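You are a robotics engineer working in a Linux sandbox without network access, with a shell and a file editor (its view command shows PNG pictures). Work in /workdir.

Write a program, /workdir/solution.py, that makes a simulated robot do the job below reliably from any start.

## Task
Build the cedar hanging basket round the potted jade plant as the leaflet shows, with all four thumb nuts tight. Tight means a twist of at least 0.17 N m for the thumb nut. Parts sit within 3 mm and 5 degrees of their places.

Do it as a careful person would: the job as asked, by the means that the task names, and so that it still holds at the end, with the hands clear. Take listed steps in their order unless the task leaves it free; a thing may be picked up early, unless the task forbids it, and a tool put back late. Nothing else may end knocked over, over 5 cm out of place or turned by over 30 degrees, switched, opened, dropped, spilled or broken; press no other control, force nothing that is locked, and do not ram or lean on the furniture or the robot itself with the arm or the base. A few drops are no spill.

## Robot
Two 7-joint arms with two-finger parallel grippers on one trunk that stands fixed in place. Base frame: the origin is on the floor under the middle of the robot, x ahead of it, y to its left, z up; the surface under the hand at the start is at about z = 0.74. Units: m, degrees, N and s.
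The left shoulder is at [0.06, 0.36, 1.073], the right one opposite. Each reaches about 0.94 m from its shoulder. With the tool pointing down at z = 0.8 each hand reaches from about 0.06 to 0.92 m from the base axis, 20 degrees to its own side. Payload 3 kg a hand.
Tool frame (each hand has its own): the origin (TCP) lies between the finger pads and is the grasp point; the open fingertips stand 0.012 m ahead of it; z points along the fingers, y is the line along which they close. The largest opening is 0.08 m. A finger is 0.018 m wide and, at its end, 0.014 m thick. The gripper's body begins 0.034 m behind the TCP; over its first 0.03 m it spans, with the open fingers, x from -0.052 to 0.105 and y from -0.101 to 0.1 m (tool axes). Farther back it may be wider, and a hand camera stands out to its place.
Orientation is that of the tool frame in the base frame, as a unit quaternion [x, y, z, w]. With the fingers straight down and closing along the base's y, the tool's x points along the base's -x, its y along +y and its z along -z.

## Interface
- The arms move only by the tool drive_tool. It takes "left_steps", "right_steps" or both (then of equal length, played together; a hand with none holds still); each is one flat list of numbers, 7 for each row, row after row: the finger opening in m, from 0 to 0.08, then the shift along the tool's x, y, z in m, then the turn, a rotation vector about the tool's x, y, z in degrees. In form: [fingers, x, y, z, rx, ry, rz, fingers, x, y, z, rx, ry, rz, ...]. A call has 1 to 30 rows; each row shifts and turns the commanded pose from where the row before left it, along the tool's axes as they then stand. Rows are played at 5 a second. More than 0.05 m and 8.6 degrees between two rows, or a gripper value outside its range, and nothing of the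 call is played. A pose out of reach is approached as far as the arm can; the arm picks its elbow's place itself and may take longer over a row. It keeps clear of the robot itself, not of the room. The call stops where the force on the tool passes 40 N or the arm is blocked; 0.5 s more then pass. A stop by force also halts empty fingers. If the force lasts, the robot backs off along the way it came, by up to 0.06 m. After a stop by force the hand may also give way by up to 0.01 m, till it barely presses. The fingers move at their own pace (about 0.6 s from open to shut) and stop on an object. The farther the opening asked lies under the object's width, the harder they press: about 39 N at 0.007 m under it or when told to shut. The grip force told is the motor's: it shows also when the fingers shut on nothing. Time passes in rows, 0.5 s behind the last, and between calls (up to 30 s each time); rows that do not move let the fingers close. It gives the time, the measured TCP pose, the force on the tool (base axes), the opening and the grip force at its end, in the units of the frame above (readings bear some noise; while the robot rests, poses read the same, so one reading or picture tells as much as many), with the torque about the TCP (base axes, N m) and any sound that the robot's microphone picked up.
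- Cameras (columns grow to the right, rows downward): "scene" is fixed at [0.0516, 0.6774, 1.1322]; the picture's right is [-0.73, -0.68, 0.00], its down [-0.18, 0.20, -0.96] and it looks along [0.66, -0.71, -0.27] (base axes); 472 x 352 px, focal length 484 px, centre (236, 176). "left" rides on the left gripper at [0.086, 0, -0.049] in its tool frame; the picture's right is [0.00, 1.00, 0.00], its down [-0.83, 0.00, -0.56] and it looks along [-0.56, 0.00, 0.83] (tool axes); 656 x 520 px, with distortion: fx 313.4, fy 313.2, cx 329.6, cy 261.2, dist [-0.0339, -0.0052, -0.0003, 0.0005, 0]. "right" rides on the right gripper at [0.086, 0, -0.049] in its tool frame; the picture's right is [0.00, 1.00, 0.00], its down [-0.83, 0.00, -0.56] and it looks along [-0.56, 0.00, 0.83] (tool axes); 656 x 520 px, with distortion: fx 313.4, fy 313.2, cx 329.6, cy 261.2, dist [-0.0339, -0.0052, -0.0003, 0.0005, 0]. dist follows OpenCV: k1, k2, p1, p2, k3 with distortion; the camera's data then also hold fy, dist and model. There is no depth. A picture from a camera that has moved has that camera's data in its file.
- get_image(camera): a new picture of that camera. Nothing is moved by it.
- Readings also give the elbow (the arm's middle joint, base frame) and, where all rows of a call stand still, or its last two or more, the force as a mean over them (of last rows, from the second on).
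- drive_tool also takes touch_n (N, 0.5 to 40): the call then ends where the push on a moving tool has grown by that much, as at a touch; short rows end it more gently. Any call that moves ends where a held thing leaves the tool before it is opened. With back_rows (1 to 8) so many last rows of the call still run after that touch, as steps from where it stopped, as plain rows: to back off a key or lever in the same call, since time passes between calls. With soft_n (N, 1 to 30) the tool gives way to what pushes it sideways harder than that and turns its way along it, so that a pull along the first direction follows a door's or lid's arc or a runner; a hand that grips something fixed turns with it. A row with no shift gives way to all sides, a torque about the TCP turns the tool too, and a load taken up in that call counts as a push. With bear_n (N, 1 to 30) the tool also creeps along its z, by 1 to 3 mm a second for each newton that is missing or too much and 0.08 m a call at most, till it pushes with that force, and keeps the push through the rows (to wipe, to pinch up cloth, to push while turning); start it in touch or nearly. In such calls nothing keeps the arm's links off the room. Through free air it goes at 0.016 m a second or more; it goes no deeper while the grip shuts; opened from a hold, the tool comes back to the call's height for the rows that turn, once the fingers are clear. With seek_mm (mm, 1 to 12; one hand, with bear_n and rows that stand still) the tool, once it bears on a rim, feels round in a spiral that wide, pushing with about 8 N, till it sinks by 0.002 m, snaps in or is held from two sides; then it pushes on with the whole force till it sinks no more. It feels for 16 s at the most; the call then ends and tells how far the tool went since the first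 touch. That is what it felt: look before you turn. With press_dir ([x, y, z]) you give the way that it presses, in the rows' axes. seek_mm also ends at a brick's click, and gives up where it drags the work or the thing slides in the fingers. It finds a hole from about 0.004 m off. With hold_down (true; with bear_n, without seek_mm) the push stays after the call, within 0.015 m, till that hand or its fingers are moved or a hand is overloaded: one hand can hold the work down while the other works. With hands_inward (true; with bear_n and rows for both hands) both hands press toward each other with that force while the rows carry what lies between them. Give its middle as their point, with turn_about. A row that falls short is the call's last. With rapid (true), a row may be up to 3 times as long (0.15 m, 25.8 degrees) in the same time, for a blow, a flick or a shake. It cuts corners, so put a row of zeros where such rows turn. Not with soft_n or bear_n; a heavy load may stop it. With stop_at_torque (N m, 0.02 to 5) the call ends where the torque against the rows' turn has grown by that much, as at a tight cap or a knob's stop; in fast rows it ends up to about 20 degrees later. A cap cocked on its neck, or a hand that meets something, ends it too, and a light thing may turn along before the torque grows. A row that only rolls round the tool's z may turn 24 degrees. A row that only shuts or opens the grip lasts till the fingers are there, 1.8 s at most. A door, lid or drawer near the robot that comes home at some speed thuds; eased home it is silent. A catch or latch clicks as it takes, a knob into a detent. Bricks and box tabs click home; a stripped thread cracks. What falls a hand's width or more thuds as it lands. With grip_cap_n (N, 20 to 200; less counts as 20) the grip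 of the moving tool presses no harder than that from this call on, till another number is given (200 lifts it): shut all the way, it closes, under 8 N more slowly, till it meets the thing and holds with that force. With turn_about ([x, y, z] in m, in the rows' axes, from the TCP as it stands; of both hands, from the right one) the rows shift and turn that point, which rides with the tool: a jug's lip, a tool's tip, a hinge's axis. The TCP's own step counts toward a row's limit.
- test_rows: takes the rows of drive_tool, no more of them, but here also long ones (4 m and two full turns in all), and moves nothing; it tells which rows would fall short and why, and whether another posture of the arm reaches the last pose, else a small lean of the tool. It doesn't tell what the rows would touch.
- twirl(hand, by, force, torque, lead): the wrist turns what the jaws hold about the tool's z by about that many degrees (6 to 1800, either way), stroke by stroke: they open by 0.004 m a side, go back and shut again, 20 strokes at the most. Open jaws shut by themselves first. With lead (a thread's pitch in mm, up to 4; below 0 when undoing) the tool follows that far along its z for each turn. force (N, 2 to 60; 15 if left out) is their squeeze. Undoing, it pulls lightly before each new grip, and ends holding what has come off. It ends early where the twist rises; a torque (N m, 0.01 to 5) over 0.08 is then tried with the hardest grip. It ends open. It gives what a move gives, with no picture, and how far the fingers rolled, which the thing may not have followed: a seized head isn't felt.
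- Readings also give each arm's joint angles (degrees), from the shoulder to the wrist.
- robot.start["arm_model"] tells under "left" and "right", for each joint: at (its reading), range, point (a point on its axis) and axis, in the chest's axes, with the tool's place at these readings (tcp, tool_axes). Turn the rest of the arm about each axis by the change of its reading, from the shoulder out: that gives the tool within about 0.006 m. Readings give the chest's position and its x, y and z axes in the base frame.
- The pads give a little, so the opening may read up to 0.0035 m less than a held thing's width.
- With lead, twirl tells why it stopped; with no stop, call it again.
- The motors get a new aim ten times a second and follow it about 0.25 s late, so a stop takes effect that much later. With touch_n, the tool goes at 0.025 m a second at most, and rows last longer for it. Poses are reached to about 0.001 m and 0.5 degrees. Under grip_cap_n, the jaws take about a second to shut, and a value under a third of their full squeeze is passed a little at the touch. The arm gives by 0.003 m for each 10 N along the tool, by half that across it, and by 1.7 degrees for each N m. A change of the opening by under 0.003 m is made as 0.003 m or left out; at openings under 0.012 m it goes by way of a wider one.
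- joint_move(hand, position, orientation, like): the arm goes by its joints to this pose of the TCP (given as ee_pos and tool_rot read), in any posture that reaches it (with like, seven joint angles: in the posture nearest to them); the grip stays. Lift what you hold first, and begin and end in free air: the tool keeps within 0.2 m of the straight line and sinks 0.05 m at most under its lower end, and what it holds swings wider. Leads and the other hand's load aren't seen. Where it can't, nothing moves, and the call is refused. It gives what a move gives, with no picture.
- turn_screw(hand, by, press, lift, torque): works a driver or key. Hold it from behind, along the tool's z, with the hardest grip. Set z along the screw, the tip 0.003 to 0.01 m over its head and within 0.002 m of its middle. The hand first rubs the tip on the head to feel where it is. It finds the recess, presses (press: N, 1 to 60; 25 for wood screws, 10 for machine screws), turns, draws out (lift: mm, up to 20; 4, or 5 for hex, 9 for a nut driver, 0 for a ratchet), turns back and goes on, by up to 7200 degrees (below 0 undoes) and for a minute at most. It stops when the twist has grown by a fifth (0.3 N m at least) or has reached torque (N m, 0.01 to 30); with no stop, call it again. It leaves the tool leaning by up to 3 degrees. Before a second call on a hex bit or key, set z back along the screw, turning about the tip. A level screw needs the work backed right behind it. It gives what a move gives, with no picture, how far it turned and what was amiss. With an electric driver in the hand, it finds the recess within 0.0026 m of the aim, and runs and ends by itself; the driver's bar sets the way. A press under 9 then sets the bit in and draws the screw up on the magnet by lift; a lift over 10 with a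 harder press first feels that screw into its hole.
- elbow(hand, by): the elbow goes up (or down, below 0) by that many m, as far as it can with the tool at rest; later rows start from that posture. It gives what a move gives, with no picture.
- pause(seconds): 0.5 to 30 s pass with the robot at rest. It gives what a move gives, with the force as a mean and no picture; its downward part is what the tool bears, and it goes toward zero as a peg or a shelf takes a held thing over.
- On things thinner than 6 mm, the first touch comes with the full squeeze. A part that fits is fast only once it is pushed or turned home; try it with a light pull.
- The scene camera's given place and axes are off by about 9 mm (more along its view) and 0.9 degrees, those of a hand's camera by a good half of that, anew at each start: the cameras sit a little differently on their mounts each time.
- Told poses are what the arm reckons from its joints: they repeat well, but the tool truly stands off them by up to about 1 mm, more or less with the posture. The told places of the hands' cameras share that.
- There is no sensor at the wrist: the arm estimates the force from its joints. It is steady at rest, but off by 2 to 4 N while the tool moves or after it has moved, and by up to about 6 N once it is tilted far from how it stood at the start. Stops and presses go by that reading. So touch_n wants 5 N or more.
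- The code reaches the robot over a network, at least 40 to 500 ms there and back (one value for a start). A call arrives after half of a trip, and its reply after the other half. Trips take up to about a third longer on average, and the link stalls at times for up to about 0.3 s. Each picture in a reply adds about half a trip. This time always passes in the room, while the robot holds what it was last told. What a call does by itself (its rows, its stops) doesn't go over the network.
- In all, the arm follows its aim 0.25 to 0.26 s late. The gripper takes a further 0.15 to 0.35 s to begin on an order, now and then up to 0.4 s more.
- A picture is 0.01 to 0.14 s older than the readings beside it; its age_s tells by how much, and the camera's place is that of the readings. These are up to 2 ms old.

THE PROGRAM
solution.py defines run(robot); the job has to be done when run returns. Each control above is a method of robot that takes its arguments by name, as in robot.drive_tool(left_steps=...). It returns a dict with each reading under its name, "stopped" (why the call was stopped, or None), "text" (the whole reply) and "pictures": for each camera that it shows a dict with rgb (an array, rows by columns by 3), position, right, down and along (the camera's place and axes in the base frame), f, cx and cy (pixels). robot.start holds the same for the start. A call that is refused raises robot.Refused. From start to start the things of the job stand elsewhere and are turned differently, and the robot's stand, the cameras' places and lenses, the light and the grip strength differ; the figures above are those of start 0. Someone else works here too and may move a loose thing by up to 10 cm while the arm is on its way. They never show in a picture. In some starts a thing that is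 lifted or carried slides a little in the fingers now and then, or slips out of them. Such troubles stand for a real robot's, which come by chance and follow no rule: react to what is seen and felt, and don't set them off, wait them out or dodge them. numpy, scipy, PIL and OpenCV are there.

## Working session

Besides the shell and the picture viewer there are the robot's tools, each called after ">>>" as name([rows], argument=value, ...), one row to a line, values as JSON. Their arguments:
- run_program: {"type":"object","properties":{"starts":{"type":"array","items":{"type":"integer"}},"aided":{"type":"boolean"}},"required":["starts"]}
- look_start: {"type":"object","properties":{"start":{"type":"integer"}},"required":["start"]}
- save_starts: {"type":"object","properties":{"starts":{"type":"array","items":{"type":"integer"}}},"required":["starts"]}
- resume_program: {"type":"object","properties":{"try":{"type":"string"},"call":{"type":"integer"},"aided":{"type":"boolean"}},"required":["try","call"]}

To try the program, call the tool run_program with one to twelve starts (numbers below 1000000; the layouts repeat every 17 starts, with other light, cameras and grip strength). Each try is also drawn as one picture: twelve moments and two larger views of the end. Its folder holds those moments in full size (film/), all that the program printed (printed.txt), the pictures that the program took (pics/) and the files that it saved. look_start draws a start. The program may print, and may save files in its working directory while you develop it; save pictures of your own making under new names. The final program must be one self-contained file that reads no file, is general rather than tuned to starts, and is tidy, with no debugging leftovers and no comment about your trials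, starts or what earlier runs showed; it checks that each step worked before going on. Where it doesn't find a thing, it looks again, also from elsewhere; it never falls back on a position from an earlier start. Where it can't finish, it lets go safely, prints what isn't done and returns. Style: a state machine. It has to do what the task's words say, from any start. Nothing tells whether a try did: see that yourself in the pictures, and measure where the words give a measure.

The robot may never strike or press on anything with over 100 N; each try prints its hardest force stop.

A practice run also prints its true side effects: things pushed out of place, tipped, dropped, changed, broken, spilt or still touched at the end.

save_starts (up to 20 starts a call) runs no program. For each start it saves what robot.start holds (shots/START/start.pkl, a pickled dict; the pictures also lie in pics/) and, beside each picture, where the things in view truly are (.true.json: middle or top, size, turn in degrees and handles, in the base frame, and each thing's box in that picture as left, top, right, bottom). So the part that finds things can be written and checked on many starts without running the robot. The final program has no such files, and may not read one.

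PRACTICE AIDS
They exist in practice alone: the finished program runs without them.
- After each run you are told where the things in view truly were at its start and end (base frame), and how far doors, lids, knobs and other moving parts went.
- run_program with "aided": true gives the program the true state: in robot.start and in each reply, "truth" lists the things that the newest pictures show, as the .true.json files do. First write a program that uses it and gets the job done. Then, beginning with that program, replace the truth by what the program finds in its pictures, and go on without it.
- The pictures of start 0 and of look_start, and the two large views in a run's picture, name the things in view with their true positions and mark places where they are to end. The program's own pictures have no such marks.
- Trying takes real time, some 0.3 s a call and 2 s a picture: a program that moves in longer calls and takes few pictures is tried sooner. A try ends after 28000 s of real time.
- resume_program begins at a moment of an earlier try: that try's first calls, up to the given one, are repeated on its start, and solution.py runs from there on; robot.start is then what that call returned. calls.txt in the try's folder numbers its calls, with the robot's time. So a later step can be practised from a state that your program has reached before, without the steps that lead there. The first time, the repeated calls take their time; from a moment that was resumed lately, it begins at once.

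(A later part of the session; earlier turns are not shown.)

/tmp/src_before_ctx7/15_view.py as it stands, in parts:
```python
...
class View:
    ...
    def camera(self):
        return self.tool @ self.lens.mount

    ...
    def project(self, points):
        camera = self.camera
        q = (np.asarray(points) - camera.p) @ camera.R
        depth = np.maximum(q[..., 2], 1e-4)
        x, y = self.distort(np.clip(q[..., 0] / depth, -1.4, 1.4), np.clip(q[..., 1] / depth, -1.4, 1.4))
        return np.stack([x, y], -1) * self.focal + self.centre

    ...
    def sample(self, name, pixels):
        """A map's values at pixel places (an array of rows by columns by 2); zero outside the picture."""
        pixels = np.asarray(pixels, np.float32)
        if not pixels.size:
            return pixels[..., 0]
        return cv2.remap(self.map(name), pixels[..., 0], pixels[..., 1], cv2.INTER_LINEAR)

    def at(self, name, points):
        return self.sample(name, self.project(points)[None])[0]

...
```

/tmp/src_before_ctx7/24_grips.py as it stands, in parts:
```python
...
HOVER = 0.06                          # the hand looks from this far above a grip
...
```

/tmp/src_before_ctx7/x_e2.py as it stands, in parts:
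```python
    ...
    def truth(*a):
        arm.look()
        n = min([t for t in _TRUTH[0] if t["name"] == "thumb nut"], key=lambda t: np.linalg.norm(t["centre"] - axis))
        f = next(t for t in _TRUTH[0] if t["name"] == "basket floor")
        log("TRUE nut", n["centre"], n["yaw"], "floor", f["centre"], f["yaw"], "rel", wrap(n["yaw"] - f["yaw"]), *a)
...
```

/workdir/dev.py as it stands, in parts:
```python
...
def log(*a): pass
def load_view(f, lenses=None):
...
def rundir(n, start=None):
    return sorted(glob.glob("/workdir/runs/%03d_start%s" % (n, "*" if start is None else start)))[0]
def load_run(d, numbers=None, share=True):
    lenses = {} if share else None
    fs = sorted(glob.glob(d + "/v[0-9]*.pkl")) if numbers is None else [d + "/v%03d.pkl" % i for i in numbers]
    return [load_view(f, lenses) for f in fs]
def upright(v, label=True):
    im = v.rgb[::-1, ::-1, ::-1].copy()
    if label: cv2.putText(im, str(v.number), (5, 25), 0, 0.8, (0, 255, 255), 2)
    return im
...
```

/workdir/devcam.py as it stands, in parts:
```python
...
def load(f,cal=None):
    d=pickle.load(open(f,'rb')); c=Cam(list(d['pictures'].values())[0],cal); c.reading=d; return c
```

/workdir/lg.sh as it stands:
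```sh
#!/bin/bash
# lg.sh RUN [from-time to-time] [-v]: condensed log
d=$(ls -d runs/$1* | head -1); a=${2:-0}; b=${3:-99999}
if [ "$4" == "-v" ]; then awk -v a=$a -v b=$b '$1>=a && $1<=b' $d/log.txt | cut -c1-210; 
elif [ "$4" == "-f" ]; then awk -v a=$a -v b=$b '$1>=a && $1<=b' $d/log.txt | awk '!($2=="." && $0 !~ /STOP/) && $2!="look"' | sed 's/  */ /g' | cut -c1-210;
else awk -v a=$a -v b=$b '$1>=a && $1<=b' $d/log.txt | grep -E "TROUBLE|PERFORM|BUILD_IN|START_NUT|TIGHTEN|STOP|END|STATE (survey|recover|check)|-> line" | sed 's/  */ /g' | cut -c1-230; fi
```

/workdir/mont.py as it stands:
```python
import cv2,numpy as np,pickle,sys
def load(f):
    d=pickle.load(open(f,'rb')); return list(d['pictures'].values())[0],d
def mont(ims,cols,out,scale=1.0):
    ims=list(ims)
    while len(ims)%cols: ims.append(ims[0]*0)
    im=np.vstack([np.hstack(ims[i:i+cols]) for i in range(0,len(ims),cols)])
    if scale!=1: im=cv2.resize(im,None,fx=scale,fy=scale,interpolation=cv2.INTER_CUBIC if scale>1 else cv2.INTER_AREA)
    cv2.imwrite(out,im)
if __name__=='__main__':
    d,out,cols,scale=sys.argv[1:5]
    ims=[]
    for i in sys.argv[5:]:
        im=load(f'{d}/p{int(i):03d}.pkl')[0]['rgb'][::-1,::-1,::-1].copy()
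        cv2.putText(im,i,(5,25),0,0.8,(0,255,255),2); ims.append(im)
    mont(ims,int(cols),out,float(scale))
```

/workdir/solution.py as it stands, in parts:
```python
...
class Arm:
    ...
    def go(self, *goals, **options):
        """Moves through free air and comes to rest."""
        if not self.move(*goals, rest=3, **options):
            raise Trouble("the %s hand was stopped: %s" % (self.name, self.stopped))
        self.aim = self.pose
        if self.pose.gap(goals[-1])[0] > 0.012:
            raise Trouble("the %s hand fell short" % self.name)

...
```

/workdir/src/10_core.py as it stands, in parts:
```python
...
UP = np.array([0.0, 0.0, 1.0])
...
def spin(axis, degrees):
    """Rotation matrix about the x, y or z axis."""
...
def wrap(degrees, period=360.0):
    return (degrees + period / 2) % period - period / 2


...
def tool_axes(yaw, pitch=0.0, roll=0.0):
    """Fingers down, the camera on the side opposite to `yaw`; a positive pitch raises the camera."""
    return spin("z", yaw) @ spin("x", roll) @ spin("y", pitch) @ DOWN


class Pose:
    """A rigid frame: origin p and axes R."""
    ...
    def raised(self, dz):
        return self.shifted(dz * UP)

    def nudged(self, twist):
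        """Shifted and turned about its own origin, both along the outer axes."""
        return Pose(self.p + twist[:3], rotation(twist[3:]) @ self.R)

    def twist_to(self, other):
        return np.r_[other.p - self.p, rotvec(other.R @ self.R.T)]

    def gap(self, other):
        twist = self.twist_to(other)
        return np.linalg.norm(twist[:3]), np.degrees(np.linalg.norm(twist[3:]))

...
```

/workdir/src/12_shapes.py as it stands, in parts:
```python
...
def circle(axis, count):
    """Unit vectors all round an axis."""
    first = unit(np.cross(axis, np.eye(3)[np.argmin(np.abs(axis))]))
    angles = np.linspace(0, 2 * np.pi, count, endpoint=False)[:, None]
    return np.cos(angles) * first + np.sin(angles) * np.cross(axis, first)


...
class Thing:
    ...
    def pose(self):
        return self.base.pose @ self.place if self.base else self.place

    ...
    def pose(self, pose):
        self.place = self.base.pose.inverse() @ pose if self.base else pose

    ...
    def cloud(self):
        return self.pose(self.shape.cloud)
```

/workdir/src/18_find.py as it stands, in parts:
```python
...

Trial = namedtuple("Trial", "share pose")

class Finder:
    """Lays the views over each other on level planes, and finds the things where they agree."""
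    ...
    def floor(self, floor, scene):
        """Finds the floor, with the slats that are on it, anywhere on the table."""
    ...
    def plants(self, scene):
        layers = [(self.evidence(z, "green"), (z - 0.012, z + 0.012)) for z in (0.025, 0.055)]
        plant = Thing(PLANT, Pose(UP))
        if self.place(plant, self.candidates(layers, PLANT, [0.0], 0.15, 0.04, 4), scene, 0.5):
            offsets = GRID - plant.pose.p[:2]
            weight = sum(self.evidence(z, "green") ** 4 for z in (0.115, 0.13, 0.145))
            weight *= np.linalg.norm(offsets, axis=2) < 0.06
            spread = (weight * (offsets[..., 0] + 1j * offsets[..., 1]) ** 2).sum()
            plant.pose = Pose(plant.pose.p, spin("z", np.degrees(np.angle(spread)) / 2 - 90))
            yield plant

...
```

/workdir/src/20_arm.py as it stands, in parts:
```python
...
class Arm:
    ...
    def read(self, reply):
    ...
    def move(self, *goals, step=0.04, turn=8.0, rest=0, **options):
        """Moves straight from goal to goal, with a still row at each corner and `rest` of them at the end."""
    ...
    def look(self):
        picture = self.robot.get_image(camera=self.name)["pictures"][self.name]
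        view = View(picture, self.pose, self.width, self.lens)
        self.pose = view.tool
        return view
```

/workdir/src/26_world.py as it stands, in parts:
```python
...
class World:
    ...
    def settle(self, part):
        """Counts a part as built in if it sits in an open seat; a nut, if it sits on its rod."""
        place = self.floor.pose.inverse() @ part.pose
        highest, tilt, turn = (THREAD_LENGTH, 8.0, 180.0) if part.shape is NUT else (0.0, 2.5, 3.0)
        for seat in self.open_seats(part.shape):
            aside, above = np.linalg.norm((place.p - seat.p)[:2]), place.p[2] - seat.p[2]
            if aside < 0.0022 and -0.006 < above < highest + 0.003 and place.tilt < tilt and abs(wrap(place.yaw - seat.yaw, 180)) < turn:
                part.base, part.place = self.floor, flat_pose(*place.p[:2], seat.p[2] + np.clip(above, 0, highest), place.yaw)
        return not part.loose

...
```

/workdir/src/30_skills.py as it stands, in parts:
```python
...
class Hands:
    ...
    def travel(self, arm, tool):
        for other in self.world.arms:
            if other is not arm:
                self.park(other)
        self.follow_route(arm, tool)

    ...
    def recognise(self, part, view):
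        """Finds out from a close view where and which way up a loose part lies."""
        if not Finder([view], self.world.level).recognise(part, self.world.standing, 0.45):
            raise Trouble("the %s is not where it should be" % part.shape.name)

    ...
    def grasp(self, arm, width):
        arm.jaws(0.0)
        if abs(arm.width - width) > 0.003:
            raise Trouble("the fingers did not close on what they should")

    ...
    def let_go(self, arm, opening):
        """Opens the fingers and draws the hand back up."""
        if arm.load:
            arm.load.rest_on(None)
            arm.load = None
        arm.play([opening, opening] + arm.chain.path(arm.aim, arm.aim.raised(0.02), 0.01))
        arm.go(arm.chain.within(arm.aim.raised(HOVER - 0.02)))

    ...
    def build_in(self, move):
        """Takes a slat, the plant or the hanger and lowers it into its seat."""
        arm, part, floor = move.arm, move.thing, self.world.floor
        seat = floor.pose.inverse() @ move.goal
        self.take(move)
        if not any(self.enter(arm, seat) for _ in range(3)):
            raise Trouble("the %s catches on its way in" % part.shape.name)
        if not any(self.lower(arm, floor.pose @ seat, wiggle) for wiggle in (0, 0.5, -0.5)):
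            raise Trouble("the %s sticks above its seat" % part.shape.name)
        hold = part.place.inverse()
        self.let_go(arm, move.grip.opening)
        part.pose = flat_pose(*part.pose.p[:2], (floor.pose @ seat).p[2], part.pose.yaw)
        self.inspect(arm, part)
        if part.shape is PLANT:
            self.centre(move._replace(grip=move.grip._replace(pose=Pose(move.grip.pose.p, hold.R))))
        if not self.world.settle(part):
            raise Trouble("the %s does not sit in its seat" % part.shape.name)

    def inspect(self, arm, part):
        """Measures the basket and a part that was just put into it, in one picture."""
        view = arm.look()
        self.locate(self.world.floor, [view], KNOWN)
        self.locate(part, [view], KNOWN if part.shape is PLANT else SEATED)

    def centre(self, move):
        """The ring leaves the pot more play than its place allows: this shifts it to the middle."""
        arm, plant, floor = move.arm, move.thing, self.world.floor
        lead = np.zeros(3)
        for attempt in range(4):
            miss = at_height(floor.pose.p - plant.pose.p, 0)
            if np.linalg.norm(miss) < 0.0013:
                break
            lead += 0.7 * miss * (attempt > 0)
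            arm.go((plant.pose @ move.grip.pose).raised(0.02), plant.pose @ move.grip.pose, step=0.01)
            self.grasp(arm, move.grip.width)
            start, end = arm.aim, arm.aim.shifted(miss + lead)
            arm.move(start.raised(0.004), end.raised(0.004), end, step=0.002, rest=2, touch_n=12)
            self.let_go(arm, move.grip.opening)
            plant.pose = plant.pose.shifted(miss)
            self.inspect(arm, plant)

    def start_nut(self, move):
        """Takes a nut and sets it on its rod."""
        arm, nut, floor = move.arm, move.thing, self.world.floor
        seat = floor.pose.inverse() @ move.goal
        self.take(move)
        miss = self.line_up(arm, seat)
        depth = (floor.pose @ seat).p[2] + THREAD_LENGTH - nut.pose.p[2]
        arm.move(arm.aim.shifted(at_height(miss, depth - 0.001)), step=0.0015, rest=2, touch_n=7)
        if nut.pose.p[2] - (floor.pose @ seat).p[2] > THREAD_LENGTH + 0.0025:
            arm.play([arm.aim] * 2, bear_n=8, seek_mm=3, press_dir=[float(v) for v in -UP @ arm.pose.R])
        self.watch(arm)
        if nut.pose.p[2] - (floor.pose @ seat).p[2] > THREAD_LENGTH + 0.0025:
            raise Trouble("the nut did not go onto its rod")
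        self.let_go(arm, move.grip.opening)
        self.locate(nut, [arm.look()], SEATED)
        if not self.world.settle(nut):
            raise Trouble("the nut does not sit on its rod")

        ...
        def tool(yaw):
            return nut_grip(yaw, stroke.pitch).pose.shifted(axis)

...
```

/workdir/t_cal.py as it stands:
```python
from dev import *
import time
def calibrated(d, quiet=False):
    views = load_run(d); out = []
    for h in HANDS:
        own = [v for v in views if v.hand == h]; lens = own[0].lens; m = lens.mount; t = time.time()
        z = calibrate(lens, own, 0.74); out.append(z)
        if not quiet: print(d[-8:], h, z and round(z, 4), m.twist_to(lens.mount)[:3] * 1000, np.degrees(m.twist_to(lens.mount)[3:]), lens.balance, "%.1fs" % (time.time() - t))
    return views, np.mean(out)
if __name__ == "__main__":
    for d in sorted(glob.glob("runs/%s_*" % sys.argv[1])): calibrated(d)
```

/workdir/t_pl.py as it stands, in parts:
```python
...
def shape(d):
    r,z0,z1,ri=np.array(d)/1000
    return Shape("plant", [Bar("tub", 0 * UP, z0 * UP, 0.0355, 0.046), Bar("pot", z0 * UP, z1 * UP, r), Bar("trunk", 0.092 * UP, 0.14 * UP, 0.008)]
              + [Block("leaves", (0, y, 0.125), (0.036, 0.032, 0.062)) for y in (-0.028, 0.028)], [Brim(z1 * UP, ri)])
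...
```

```bash
cd /workdir; for d in runs/026* runs/02[0-5]*; do echo $d; grep "fit plant" $d/log.txt | awk 'NR%4==1' | sed 's/  */ /g' | cut -c1-130 | head -6; done
```

```text
runs/026_start0
 397.2 fit plant [73] 0.92/60 by [-0.3 0. 1.2] [ 0. 0. -0.] ERR [-0.3 -0.1 0.6] yaw -2.8 tilt 0.0/0
 410.3 fit plant held 1.00/51 by [-1.7 -4.9 -2.3] [-1. -0. -0.] ERR [0.3 0.1 1.2] yaw -6.3 tilt 1.1/1
 425.7 fit plant [78] 0.95/60 by [0. 0. 0.] [0. 0. 0.] ERR [0.9 0. 0.1] yaw -7.4 tilt 0.0/0
runs/026_start10
 515.6 fit plant [94] 0.94/63 by [0.2 0.1 0.9] [ 0. 0. -0.] ERR [ 0.1 -0.2 0.3] yaw 1.0 tilt 0.0/0
 528.6 fit plant held 0.96/53 by [ 0.7 -2.3 -0. ] [-0.8 -0.6 -0. ] ERR [0. 0.2 0.3] yaw -0.3 tilt 1.1/1
 544.9 fit plant [99] 0.95/60 by [ 0. 0. -0.1] [ 0. 0. -0.] ERR [ 0.8 0.4 -0.4] yaw -0.9 tilt 0.0/0
runs/026_start11
 489.9 fit plant [81] 0.88/59 by [-0.4 0.5 0.9] [0. 0. 0.] ERR [0.4 0.4 1.1] yaw -1.8 tilt 0.0/0
 503.8 fit plant held 0.94/52 by [-1.6 -0.9 0.2] [-0.7 0.4 -0. ] ERR [-0.4 0.7 0.8] yaw -0.6 tilt 1.1/1
 520.0 fit plant [86] 0.90/60 by [ 0. -0. -0.1] [ 0. 0. -0.] ERR [ 0.2 -0.4 0.6] yaw -0.5 tilt 0.0/0
runs/026_start9
 647.1 fit plant [122] 0.88/60 by [-0.3 -0.2 0.4] [ 0. 0. -0.] ERR [-0.7 0.5 0.7] yaw 5.7 tilt 0.0/0
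 659.6 fit plant held 0.91/54 by [ 0.4 0.8 -0.2] [ 0.4 -0.4 0. ] ERR [0. 0. 0.7] yaw -1.0 tilt 0.7/1
 674.7 fit plant [127] 0.85/61 by [-0. 0.1 0.2] [ 0. 0. -0.] ERR [-0.6 0.5 1.1] yaw -1.0 tilt 0.0/0
runs/020_start37
 544.7 fit plant [1] 0.97/61 by [-0. -0.6 0.6] [ 0. 0. -0.] ERR [ 0.5 -0.4 1.3] yaw -9.4 tilt 0.0/0
 558.0 fit plant held 0.98/55 by [ 2. 0.9 -0.5] [ 0.6 -1. 0. ] ERR [ 1.2 -0.8 0.8] yaw -0.7 tilt 1.2/1
 572.5 fit plant [6] 0.93/61 by [-0. 0.1 -0.2] [ 0. 0. -0.] ERR [-0.4 -0.1 -0.1] yaw -1.3 tilt 0.0/0
runs/021_start37
 544.7 fit plant [1] 0.98/61 by [-0.2 -0.3 0.6] [ 0. 0. -0.] ERR [ 0.3 -0.2 1.4] yaw -9.4 tilt 0.0/0
 558.0 fit plant held 0.95/55 by [ 2.4 0.6 -0.3] [ 0.7 -0.7 -0. ] ERR [ 0.7 -0.3 1. ] yaw -1.3 tilt 1.0/1
 573.1 fit plant [6] 0.92/60 by [-0.1 0. -0.2] [ 0. 0. -0.] ERR [ 0.2 -0. -0.1] yaw -0.4 tilt 0.0/0
runs/022_start37
runs/023_start37
runs/024_start37
runs/025_start37
```

```bash
cd /workdir; python3 - <<'E'
import json
T=json.load(open("shots/0/pics/000_scene.true.json"))
for t in T["things"]:
    if t["name"] in ("potted jade plant","basket floor","basket hanger"): print(t)
print([k for k in T], {k:T[k] for k in T if k!="things"})
E
```

```text
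{'name': 'basket floor', 'centre': [0.718, -0.114, 0.793], 'size': [0.2, 0.2, 0.107], 'yaw': 3.0, 'tilt': 0, 'foot_top_z': [0.74, 0.847], 'box': [203, 172, 323, 254]}
{'name': 'potted jade plant', 'centre': [0.654, -0.299, 0.818], 'size': [0.1, 0.1, 0.156], 'yaw': -93.0, 'tilt': 0, 'foot_top_z': [0.74, 0.896], 'box': [313, 155, 356, 222]}
{'name': 'basket hanger', 'centre': [0.881, -0.422, 0.862], 'size': [0.181, 0.181, 0.243], 'yaw': -178.0, 'tilt': 0, 'foot_top_z': [0.74, 0.983], 'box': [246, 105, 313, 201]}
['time_s', 'things'] {'time_s': 0.0}
```

```bash
cd /workdir; ./lg.sh 026_start0 390 412 -v | cut -c1-150; python3 - <<'E'
from dev import *
a=load_run(rundir(26,0),[73,74,75]); b=load_run(rundir(26,10),[94,95,96])
mont([upright(v) for v in a+b],3,"v/m.png",0.8)
E
```

```text
  392.3     . 216 l [0.3594 0.4604 1.1495] yaw 0.0 tilt 0.3 F [-0.5 -1.1 -0.8] Tz -0.06 w 0.0324 g0 q [  3 -47 -16 147 -12  80  -6] el 0.09   
  393.4     . 217 l [0.3594 0.4604 1.1494] yaw -0.1 tilt 0.3 F [ 0.4 -0.5 -1.5] Tz -0.09 w 0.0324 g0 q [ -3 -46 -12 147  -9  79 -10] el 0.06   
  397.2     . 218 r [ 0.6535 -0.2985  0.9274] yaw -5.7 tilt 0.4 F [-1.9  2.   0.5] Tz 0.13 w 0.0396 g0 q [ 10  19  -4 116   2  46  10] el 0.01   
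  397.2   look 73 right
  397.2       fit plant [73] 0.92/60 by [-0.3  0.   1.2] [ 0.  0. -0.] ERR [-0.3 -0.1  0.6] yaw -2.8 tilt 0.0/0
  397.2       fit plant [73] 0.90/60 by [-0.1 -0.   0.2] [ 0.  0. -0.] ERR [-0.4 -0.2  0.7] yaw -2.8 tilt 0.0/0
  401.5     . 220 r [ 0.6542 -0.2987  0.8703] yaw -5.7 tilt 0.4 F [0.2 1.8 0.2] Tz 0.02 w 0.0396 g0 q [ 10  24  -4 117   3  38  10] el 0.01   
  401.5   look 74 right
  401.5       fit plant [74] 0.96/53 by [ 0.1  0.2 -0.3] [ 0.  0. -0.] ERR [-0.2  0.   0.4] yaw -2.8 tilt 0.0/0
  401.5       fit plant [73, 74] 0.92/113 by [-0.  -0.1  0.1] [ 0.  0. -0.] ERR [-0.3 -0.   0.5] yaw -2.9 tilt 0.0/0
  403.1     . 222 r [ 0.6544 -0.2989  0.8703] yaw -5.7 tilt 0.4 F [-0.2  1.1 -0.1] Tz -0.03 w 0.0164 g39 q [ 10  24  -4 117   3  38  10] el 0.01   
  405.3     . 223 r [ 0.6542 -0.2989  0.8901] yaw -5.7 tilt 0.4 F [-1.1  1.3 -3.9] Tz -0.04 w 0.016 g39 q [ 10  22  -4 117   2  40  10] el 0.01   
  405.3 LINE_UP 
  408.9     . 224 r [ 0.5198 -0.079   0.995 ] yaw 57.4 tilt 0.1 F [-0.6 -0.7 -2. ] Tz 0.10 w 0.016 g39 q [ 21   4  11 126  -1  50 -25] el -0.00   
  410.3     . 225 r [ 0.5205 -0.0786  0.9914] yaw 57.7 tilt 0.2 F [-0.9  2.1 -2.9] Tz 0.00 w 0.016 g39 q [ 21   4  11 126  -1  50 -26] el -0.00   
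  410.3   look 75 right
  410.3       fit plant held 1.00/51 by [-1.7 -4.9 -2.3] [-1. -0. -0.] ERR [0.3 0.1 1.2] yaw -6.3 tilt 1.1/1
  410.3       fit floor [75] 0.89/278 by [0.5 0.  0.9] [ 0.  0. -0.] ERR [0.2 0.  0.7] yaw 0.5 tilt 0.0/0
  410.3       fit floor [75] 0.86/167 by [-0.1 -0.   0.1] [0. 0. 0.] ERR [0.1 0.  0.8] yaw 0.5 tilt 0.0/0
```

View /workdir/v/m.png

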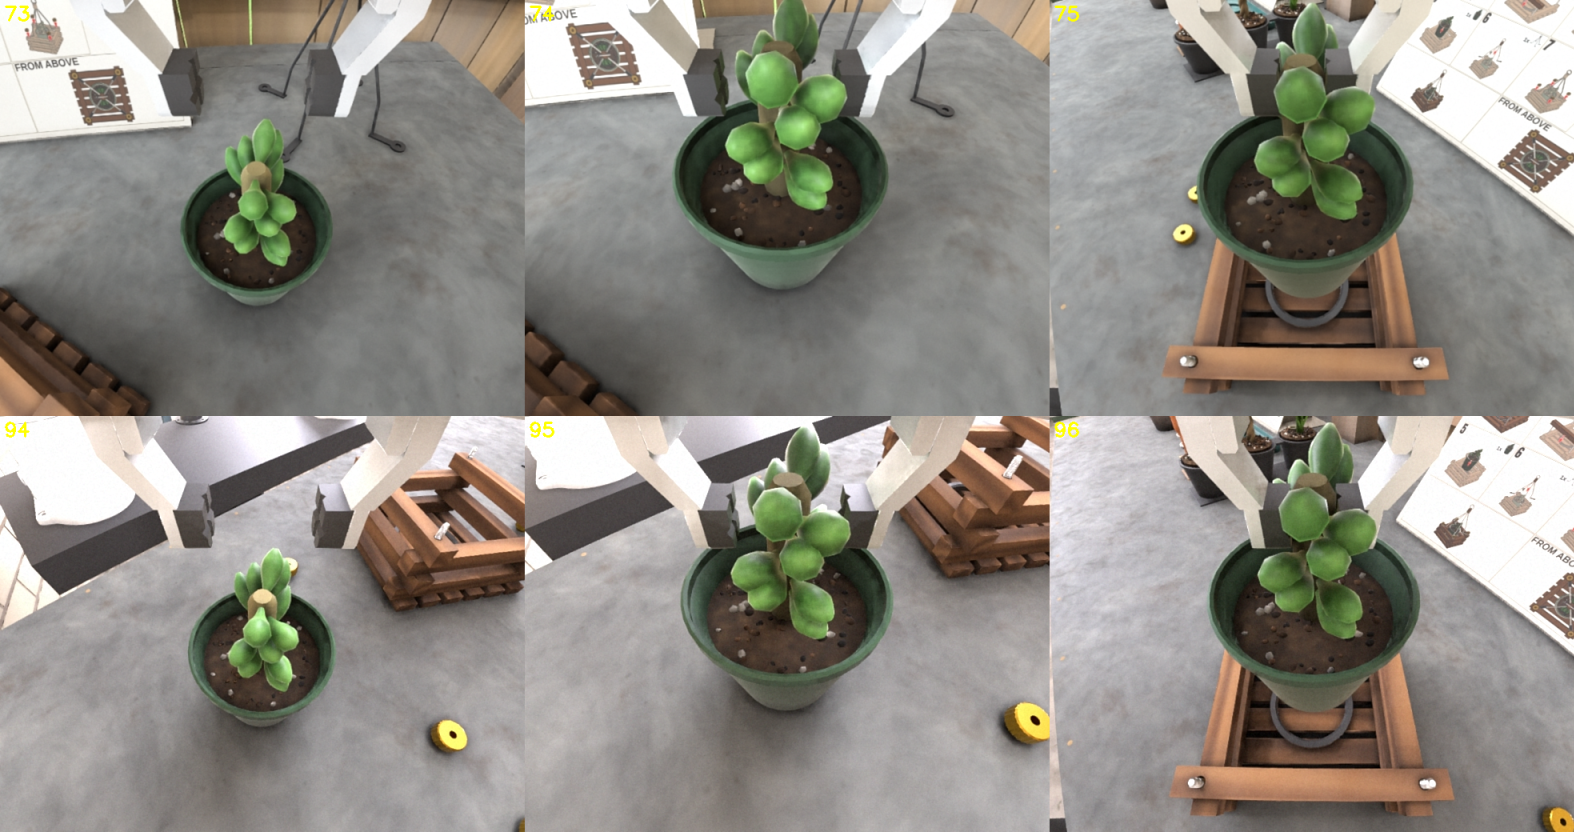

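```bash
cd /workdir; cat > t_leaf.py <<'E'
from dev import *
from t_cal import calibrated
def leaf_yaw(view, p, rad=0.03, z=0.13):
    o = np.stack(np.meshgrid(*[np.arange(-rad, rad+1e-4, 0.001)] * 2, indexing="ij"), -1)
    pts = np.dstack([o, np.full(o.shape[:2], z)]) + p
    w = view.sample("green", view.project(pts)) * (np.linalg.norm(o, axis=2) < rad)
    return np.degrees(np.angle((w * (o[..., 0] + 1j * o[..., 1]) ** 2).sum())) / 2 - 90, w
ims=[]
for d in sorted(glob.glob("runs/026*")+glob.glob("runs/014*")):
    if "014" in d: views,_=calibrated(d,True)
    else:
        views=[]
        for f in sorted(glob.glob(d+"/v[0-9]*.pkl"))[18:]:
            x=pickle.load(open(f,"rb")); T=[t for t in (x["truth"] or []) if t["name"]=="potted jade plant"]
            if T and np.linalg.norm((Pose(x["p"],x["R"])(x["lens"][0])-T[0]["centre"])[:2])<0.05: views.append(load_view(f))
    for v in views:
        T=v.truth["things"] if isinstance(v.truth,dict) else v.truth
        for t in [t for t in T or [] if t["name"]=="potted jade plant"]:
            p=np.array(t["centre"])-(0,0,0.078); off=v.camera.p-p-(0,0,.13); ang=np.degrees(np.arctan2(np.hypot(*off[:2]),off[2]))
            if ang<14 and v.at("open",p+np.array([[0,0,.13],[.04,0,.13],[-.04,0,.13],[0,.04,.13],[0,-.04,.13]])).min()>0.9:
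                y,w=leaf_yaw(v,p); print(d[-10:],v.number,"off %.0f h %.2f"%(ang,off[2]),"err %.1f"%wrap(y-t["yaw"],180), "%.1f"%wrap(leaf_yaw(v,p,0.034)[0]-t["yaw"],180),"%.1f"%wrap(leaf_yaw(v,p,0.026)[0]-t["yaw"],180))
                o = np.stack(np.meshgrid(*[np.arange(-.06, .06, 0.0005)] * 2, indexing="ij"), -1); pts=np.dstack([o, np.full(o.shape[:2], .13)])@spin("z",t["yaw"]).T+p
                px=v.project(pts).astype(np.float32); im=cv2.remap(v.rgb[...,::-1].copy(),px[...,0],px[...,1],cv2.INTER_LINEAR); g=v.sample("green",px)
                cv2.circle(im,(120,120),60,(0,255,255)); ims+= [im,np.dstack([g*255]*3).astype(np.uint8)]
mont(ims[:24],6,"v/m.png")
E
python3 t_leaf.py
```

```text
14_start35 2 off 7 h 0.26 err 0.3 3.8 -0.2
14_start37 1 off 10 h 0.27 err 2.5 2.5 0.5
14_start40 1 off 9 h 0.24 err 0.8 2.9 -0.1
14_start42 2 off 4 h 0.27 err -0.8 -1.7 -0.6
026_start0 116 off 10 h 0.28 err -7.6 -9.7 -6.4
026_start0 170 off 7 h 0.28 err -10.1 -10.3 -11.1
026_start0 208 off 10 h 0.28 err -8.4 -9.3 -8.0
26_start10 70 off 9 h 0.27 err 1.8 -0.6 2.2
26_start10 136 off 5 h 0.28 err -1.2 -1.2 -1.5
26_start10 239 off 9 h 0.27 err 5.7 5.6 6.1
26_start11 145 off 8 h 0.27 err 9.4 9.9 10.3
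26_start11 192 off 7 h 0.27 err 1.4 2.0 2.1
```

View /workdir/v/m.png

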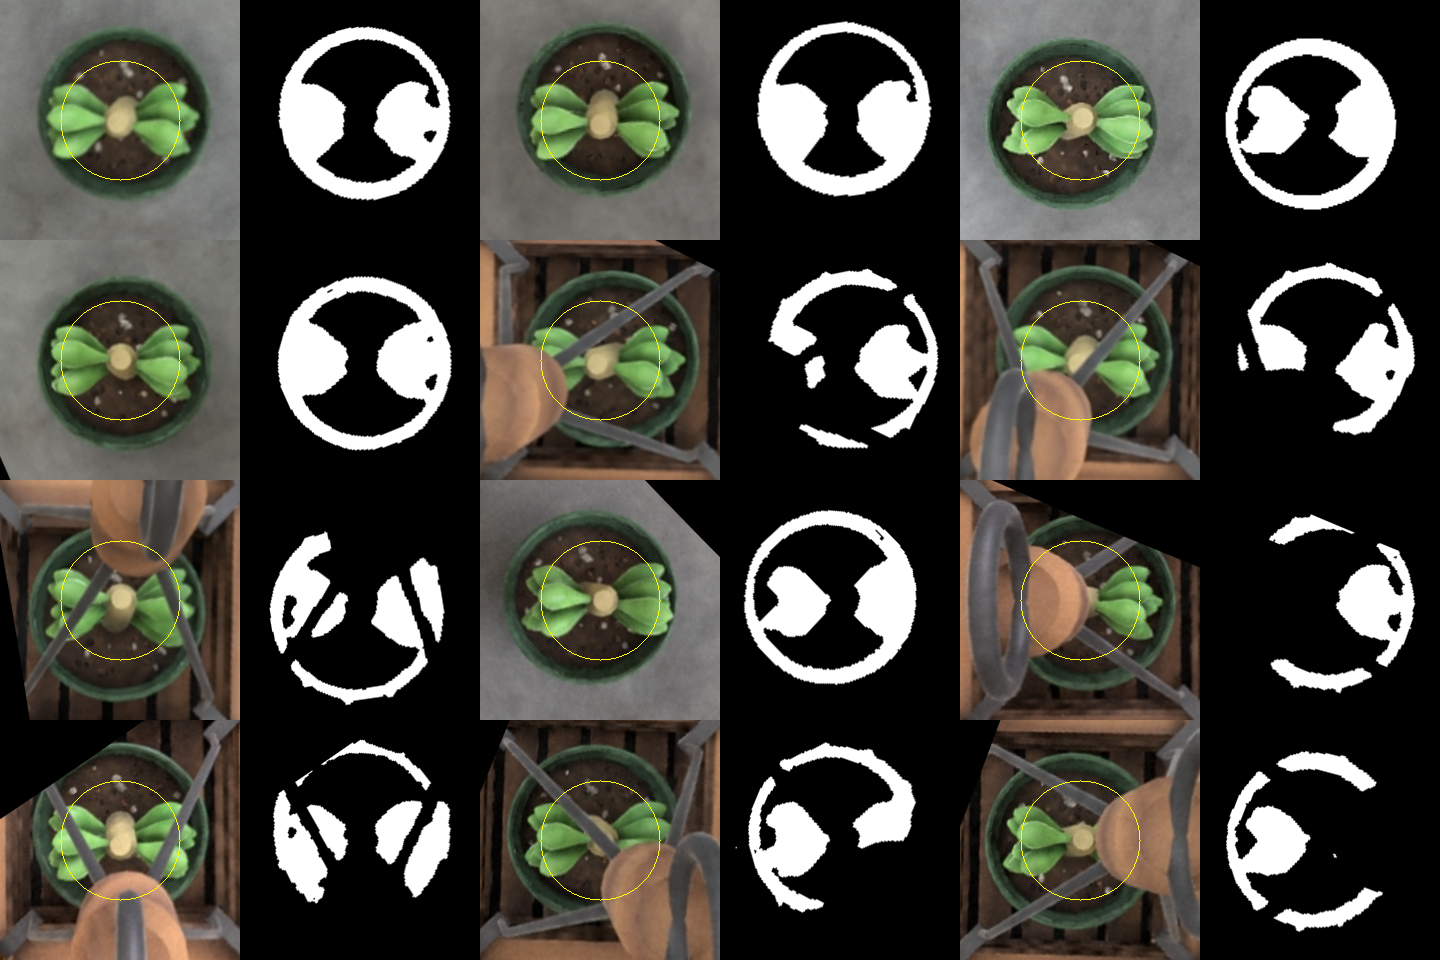

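```bash
cd /workdir; python3 - <<'E'
def sub(f, a, b, n=1):
    s=open("src/"+f).read(); assert s.count(a)>=1, (f,a); assert n!=1 or s.count(a)==1,(f,a,s.count(a)); open("src/"+f,"w").write(s.replace(a,b))
def between(f, a, b, new):
    s=open("src/"+f).read(); i=s.index(a); j=s.index(b,i) if b else len(s); open("src/"+f,"w").write(s[:i]+new+s[j:])
W="26_world.py"; S="30_skills.py"; F="18_find.py"
sub(F,'''            spread = (weight * (offsets[..., 0] + 1j * offsets[..., 1]) ** 2).sum()
            plant.pose = Pose(plant.pose.p, spin("z", np.degrees(np.angle(spread)) / 2 - 90))
''','''            plant.pose = Pose(plant.pose.p, spin("z", leaf_yaw(offsets, weight)))
''')
sub(F,'''Trial = namedtuple(''','''def leaf_yaw(offsets, weights):
    """The plant's yaw, from how green it is at some offsets from its trunk: the leaves spread along its y axis."""
    return np.degrees(np.angle((weights * (offsets[..., 0] + 1j * offsets[..., 1]) ** 2).sum())) / 2 - 90


Trial = namedtuple(''')
between(S,"    def centre(","    def start_nut(",'''    def measure_leaves(self, arm, plant):
        """Measures the plant's yaw in a picture from right above it."""
        axes = tool_axes(arm.pose.yaw + 180, 20)
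        self.travel(arm, Pose(plant.pose.p + 0.34 * UP - axes @ arm.lens.mount.p, axes))
        view = arm.look()
        offsets = np.arange(0.008, 0.027, 0.001)[:, None, None] * circle(UP, 180)
        yaw = leaf_yaw(offsets, view.sample("green", view.project(plant.pose.p + 0.13 * UP + offsets)))
        plant.pose = Pose(plant.pose.p, spin("z", plant.pose.yaw + wrap(yaw - plant.pose.yaw, 180)))

    def centre(self, move, seat):
        """The ring leaves the pot more play than its place allows: this sets it right, by its trunk."""
        arm, plant, grip = move.arm, move.thing, move.grip
        lead = np.zeros(6)
        for attempt in range(4):
            self.measure_leaves(arm, plant)
            miss = plant.pose.twist_to(self.world.floor.pose @ seat) * (1, 1, 0, 0, 0, 1)
            if np.linalg.norm(miss[:2]) < 0.0013 and abs(np.degrees(miss[5])) < 2.5:
                break
            lead += 0.7 * miss * (attempt > 0)
            start, end = plant.pose @ grip.pose, plant.pose.nudged(miss + lead) @ grip.pose
            arm.go(start.raised(HOVER))
            arm.go(start, step=0.01)
            self.grasp(arm, grip.width)
            arm.move(start.raised(0.004), end.raised(0.004), end, step=0.002, turn=2.0, rest=2, touch_n=12)
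            self.let_go(arm, grip.opening)
            plant.pose = plant.pose.nudged(miss)
            self.inspect(arm, plant)

''')
sub(S,"self.centre(move._replace(grip=move.grip._replace(pose=Pose(move.grip.pose.p, hold.R))))","self.centre(move._replace(grip=move.grip._replace(pose=Pose(move.grip.pose.p, hold.R))), seat)")
sub(W,"else (0.0, 2.5, 3.0)","else (0.0, 2.5, 4.0)")
E
cat > t_rec.py <<'E'
# recognise() on the close views of earlier runs: does it ever change its mind wrongly?
from dev import *
import time
for d in sorted(sum([glob.glob("runs/%s*"%a) for a in sys.argv[1:]],[])):
    L=open(d+"/log.txt").read(); n=0; out=[]; t0=time.time(); sh=defaultdict(list) if 0 else {}
    for m in re.finditer(r"look (\d+) \w+\n *[\d.]+ +fit (nut|slat|plant|hanger) \[\d+\] ([\d.]+)/(\d+)",L):
        v=load_view(d+"/v%03d.pkl"%int(m[1])); 
        c=[t for t in v.world if t.shape.name==m[2] and t.loose and t not in v.load]
        if not c: continue
        t=min(c,key=lambda t:np.linalg.norm((t.pose.p-v.tool.p)[:2]))
        if np.linalg.norm((t.pose.p-v.tool.p)[:2])>0.1 or t.cloud[:,2].min()>0.745 or v.tool.p[2]-t.cloud[:,2].max()<0.03: continue
        p=t.pose; ok=Finder([v],0.74).recognise(t,v.world,0.45); n+=1; g=p.gap(t.pose)
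        if not ok or g[0]>0.005 or g[1]>3 or t.pose.tilt>0.5: out.append("v%s %s %s %.0fmm %.0fdeg tilt%.0f (%s/%s)"%(m[1],m[2],ok,g[0]*1000,g[1],t.pose.tilt,m[3],m[4]))
    print(d,n,"%.0fs"%(time.time()-t0),out)
E
python3 t_rec.py 026 016 017 018 019 020
```

```text
runs/016_start37 6 0s []
runs/017_start37 15 1s ['v97 slat True 6mm 89deg tilt89 (0.49/39)', 'v118 slat True 1mm 85deg tilt85 (0.46/37)']
runs/018_start37 0 0s []
runs/019_start37 4 0s ['v1 slat True 6mm 89deg tilt89 (0.95/20)', 'v3 slat False 0mm 0deg tilt0 (0.00/33)']
runs/020_start37 1 0s []
runs/026_start0 19 1s []
runs/026_start10 32 2s []
runs/026_start11 37 2s []
runs/026_start9 22 1s ['v71 nut True 1mm 1deg tilt2 (0.99/77)', 'v111 slat True 8mm 11deg tilt0 (1.00/39)']
```

```bash
cd /workdir; grep -B6 -A3 "look 97 " runs/017_start37/log.txt | cut -c1-150; grep -B5 -A2 "look [13] " runs/019_start37/log.txt | cut -c1-150;  python3 - <<'E'
from dev import *
a=load_run(rundir(17,37),[97,118]); b=load_run(rundir(19,37),[1,3])
mont([upright(v) for v in a+b],4,"v/m.png",0.6)
E
```

```text
  421.0       fit slat [96] 0.91/64 by [-0.2 -0.3 -0. ] [ 0.7 -0.5  0. ] ERR [-0.8 -0.4  0.3] yaw 0.5 tilt 0.7/0
  421.0       fit slat [96] 0.91/64 by [-0. -0.  0.] [ 0.  -0.1  0. ] ERR [-0.8 -0.4  0.4] yaw 0.5 tilt 0.8/0
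  421.0 STATE slats call 275
  421.0 PERFORM left RAKE slat [0.8345 0.1269 0.7507] yaw 91 -> [0.7845 0.1264 0.7507] yaw 91 open 0.060
  424.4     . 276 l [0.849  0.1273 0.8456] yaw -179.3 tilt 45.0 F [-2.4  0.3 -0.4] Tz -0.05 w 0.0603 q [  22   57  -13   78  -52    4 -109] el 0.00   
  425.8     . 277 l [0.85   0.1268 0.8319] yaw -179.3 tilt 45.0 F [-1.3  0.1 -0.7] Tz -0.11 w 0.0603 q [  23   59  -14   77  -52    3 -108] el 0.00   
  425.8   look 97 left
  425.8       fit slat [97] 0.49/39 by [-0.1  0.4 -1.1] [0. 0. 0.] ERR [-0.5  0.2 -0.4] yaw -0.5 tilt 0.0/0
  425.8       fit slat [97] 0.49/39 by [-0.1  0.  -0.2] [0. 0. 0.] ERR [-0.6  0.2 -0.6] yaw -0.5 tilt 0.0/0
  429.2     . 279 l [0.8503 0.1273 0.786 ] yaw -179.6 tilt 45.0 F [-2.8  1.5 -1.7] Tz -0.14 w 0.0603 q [  24   65  -17   72  -53    2 -104] el -0.00  
    0.0     . 0 r [ 0.5598 -0.2501  1.0865] yaw 0.0 tilt 0.1 F [0. 0. 0.] Tz 0.00 w 0.08 q [  6  -7   6 124   1  63  12] el 0.00   
    0.0 STATE slats call 275
    0.0 PERFORM left RAKE slat [0.8345 0.1269 0.7507] yaw 91 -> [0.7845 0.1264 0.7507] yaw 91 open 0.060
  424.4     . 276 l [0.8487 0.1275 0.8462] yaw -179.3 tilt 45.1 F [-2.4  0.2  0.1] Tz -0.03 w 0.0603 q [  23   57  -14   79  -52    4 -108] el 0.00   
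  425.7     . 277 l [0.8498 0.1263 0.8312] yaw -179.2 tilt 44.9 F [-0.4  0.6 -1.3] Tz -0.11 w 0.0603 q [  23   59  -14   77  -52    4 -108] el 0.00   
  425.7   look 1 left
  425.7       fit slat [1] 0.95/20 by [-0.1  0.3 -1.2] [0. 0. 0.] ERR [-0.6  0.2 -0.4] yaw -0.5 tilt 0.0/0
  425.7       fit slat [1] 0.95/20 by [-0.   0.  -0.2] [ 0.   0.  -0.1] ERR [-0.6  0.2 -0.6] yaw -0.5 tilt 0.0/0
--
  430.0       fit slat [2] 0.81/31 by [0.3 0.3 0.1] [0. 0. 0.] ERR [-0.4  0.5 -0.5] yaw -0.5 tilt 0.0/0
  430.0       fit slat [1, 2] 0.88/49 by [-0.1 -0.1 -0.1] [0. 0. 0.] ERR [-0.5  0.4 -0.5] yaw -0.5 tilt 0.0/0
  433.1     . 281 l [0.7999 0.1283 0.7711] yaw -179.4 tilt 45.0 F [-1.3  1.4 -0.3] Tz -0.23 w 0.0603 q [ 39  65 -35  84 -55  -9 -88] el -0.05   
  434.4     . 282 l [0.804  0.1272 0.7705] yaw -179.2 tilt 44.9 F [-2.1  2.3 -1.7] Tz -0.24 w 0.0603 q [ 38  65 -34  83 -55  -8 -89] el -0.05   
  436.0     . 283 l [0.8036 0.1271 0.8307] yaw -179.2 tilt 44.9 F [-2.   1.3 -0.1] Tz -0.24 w 0.0603 q [ 34  55 -27  89 -58  -4 -94] el -0.03   
  436.0   look 3 left
  436.0       fit slat [3] 0.00/33 by [0. 0. 0.] [0. 0. 0.] ERR [ 15.5 -11.   -0.5] yaw 24.5 tilt 0.0/0
  436.0 TROUBLE the slat is not where it should be | slats:1840 build:1836 perform:1611 rake:1638 locate:1530
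```

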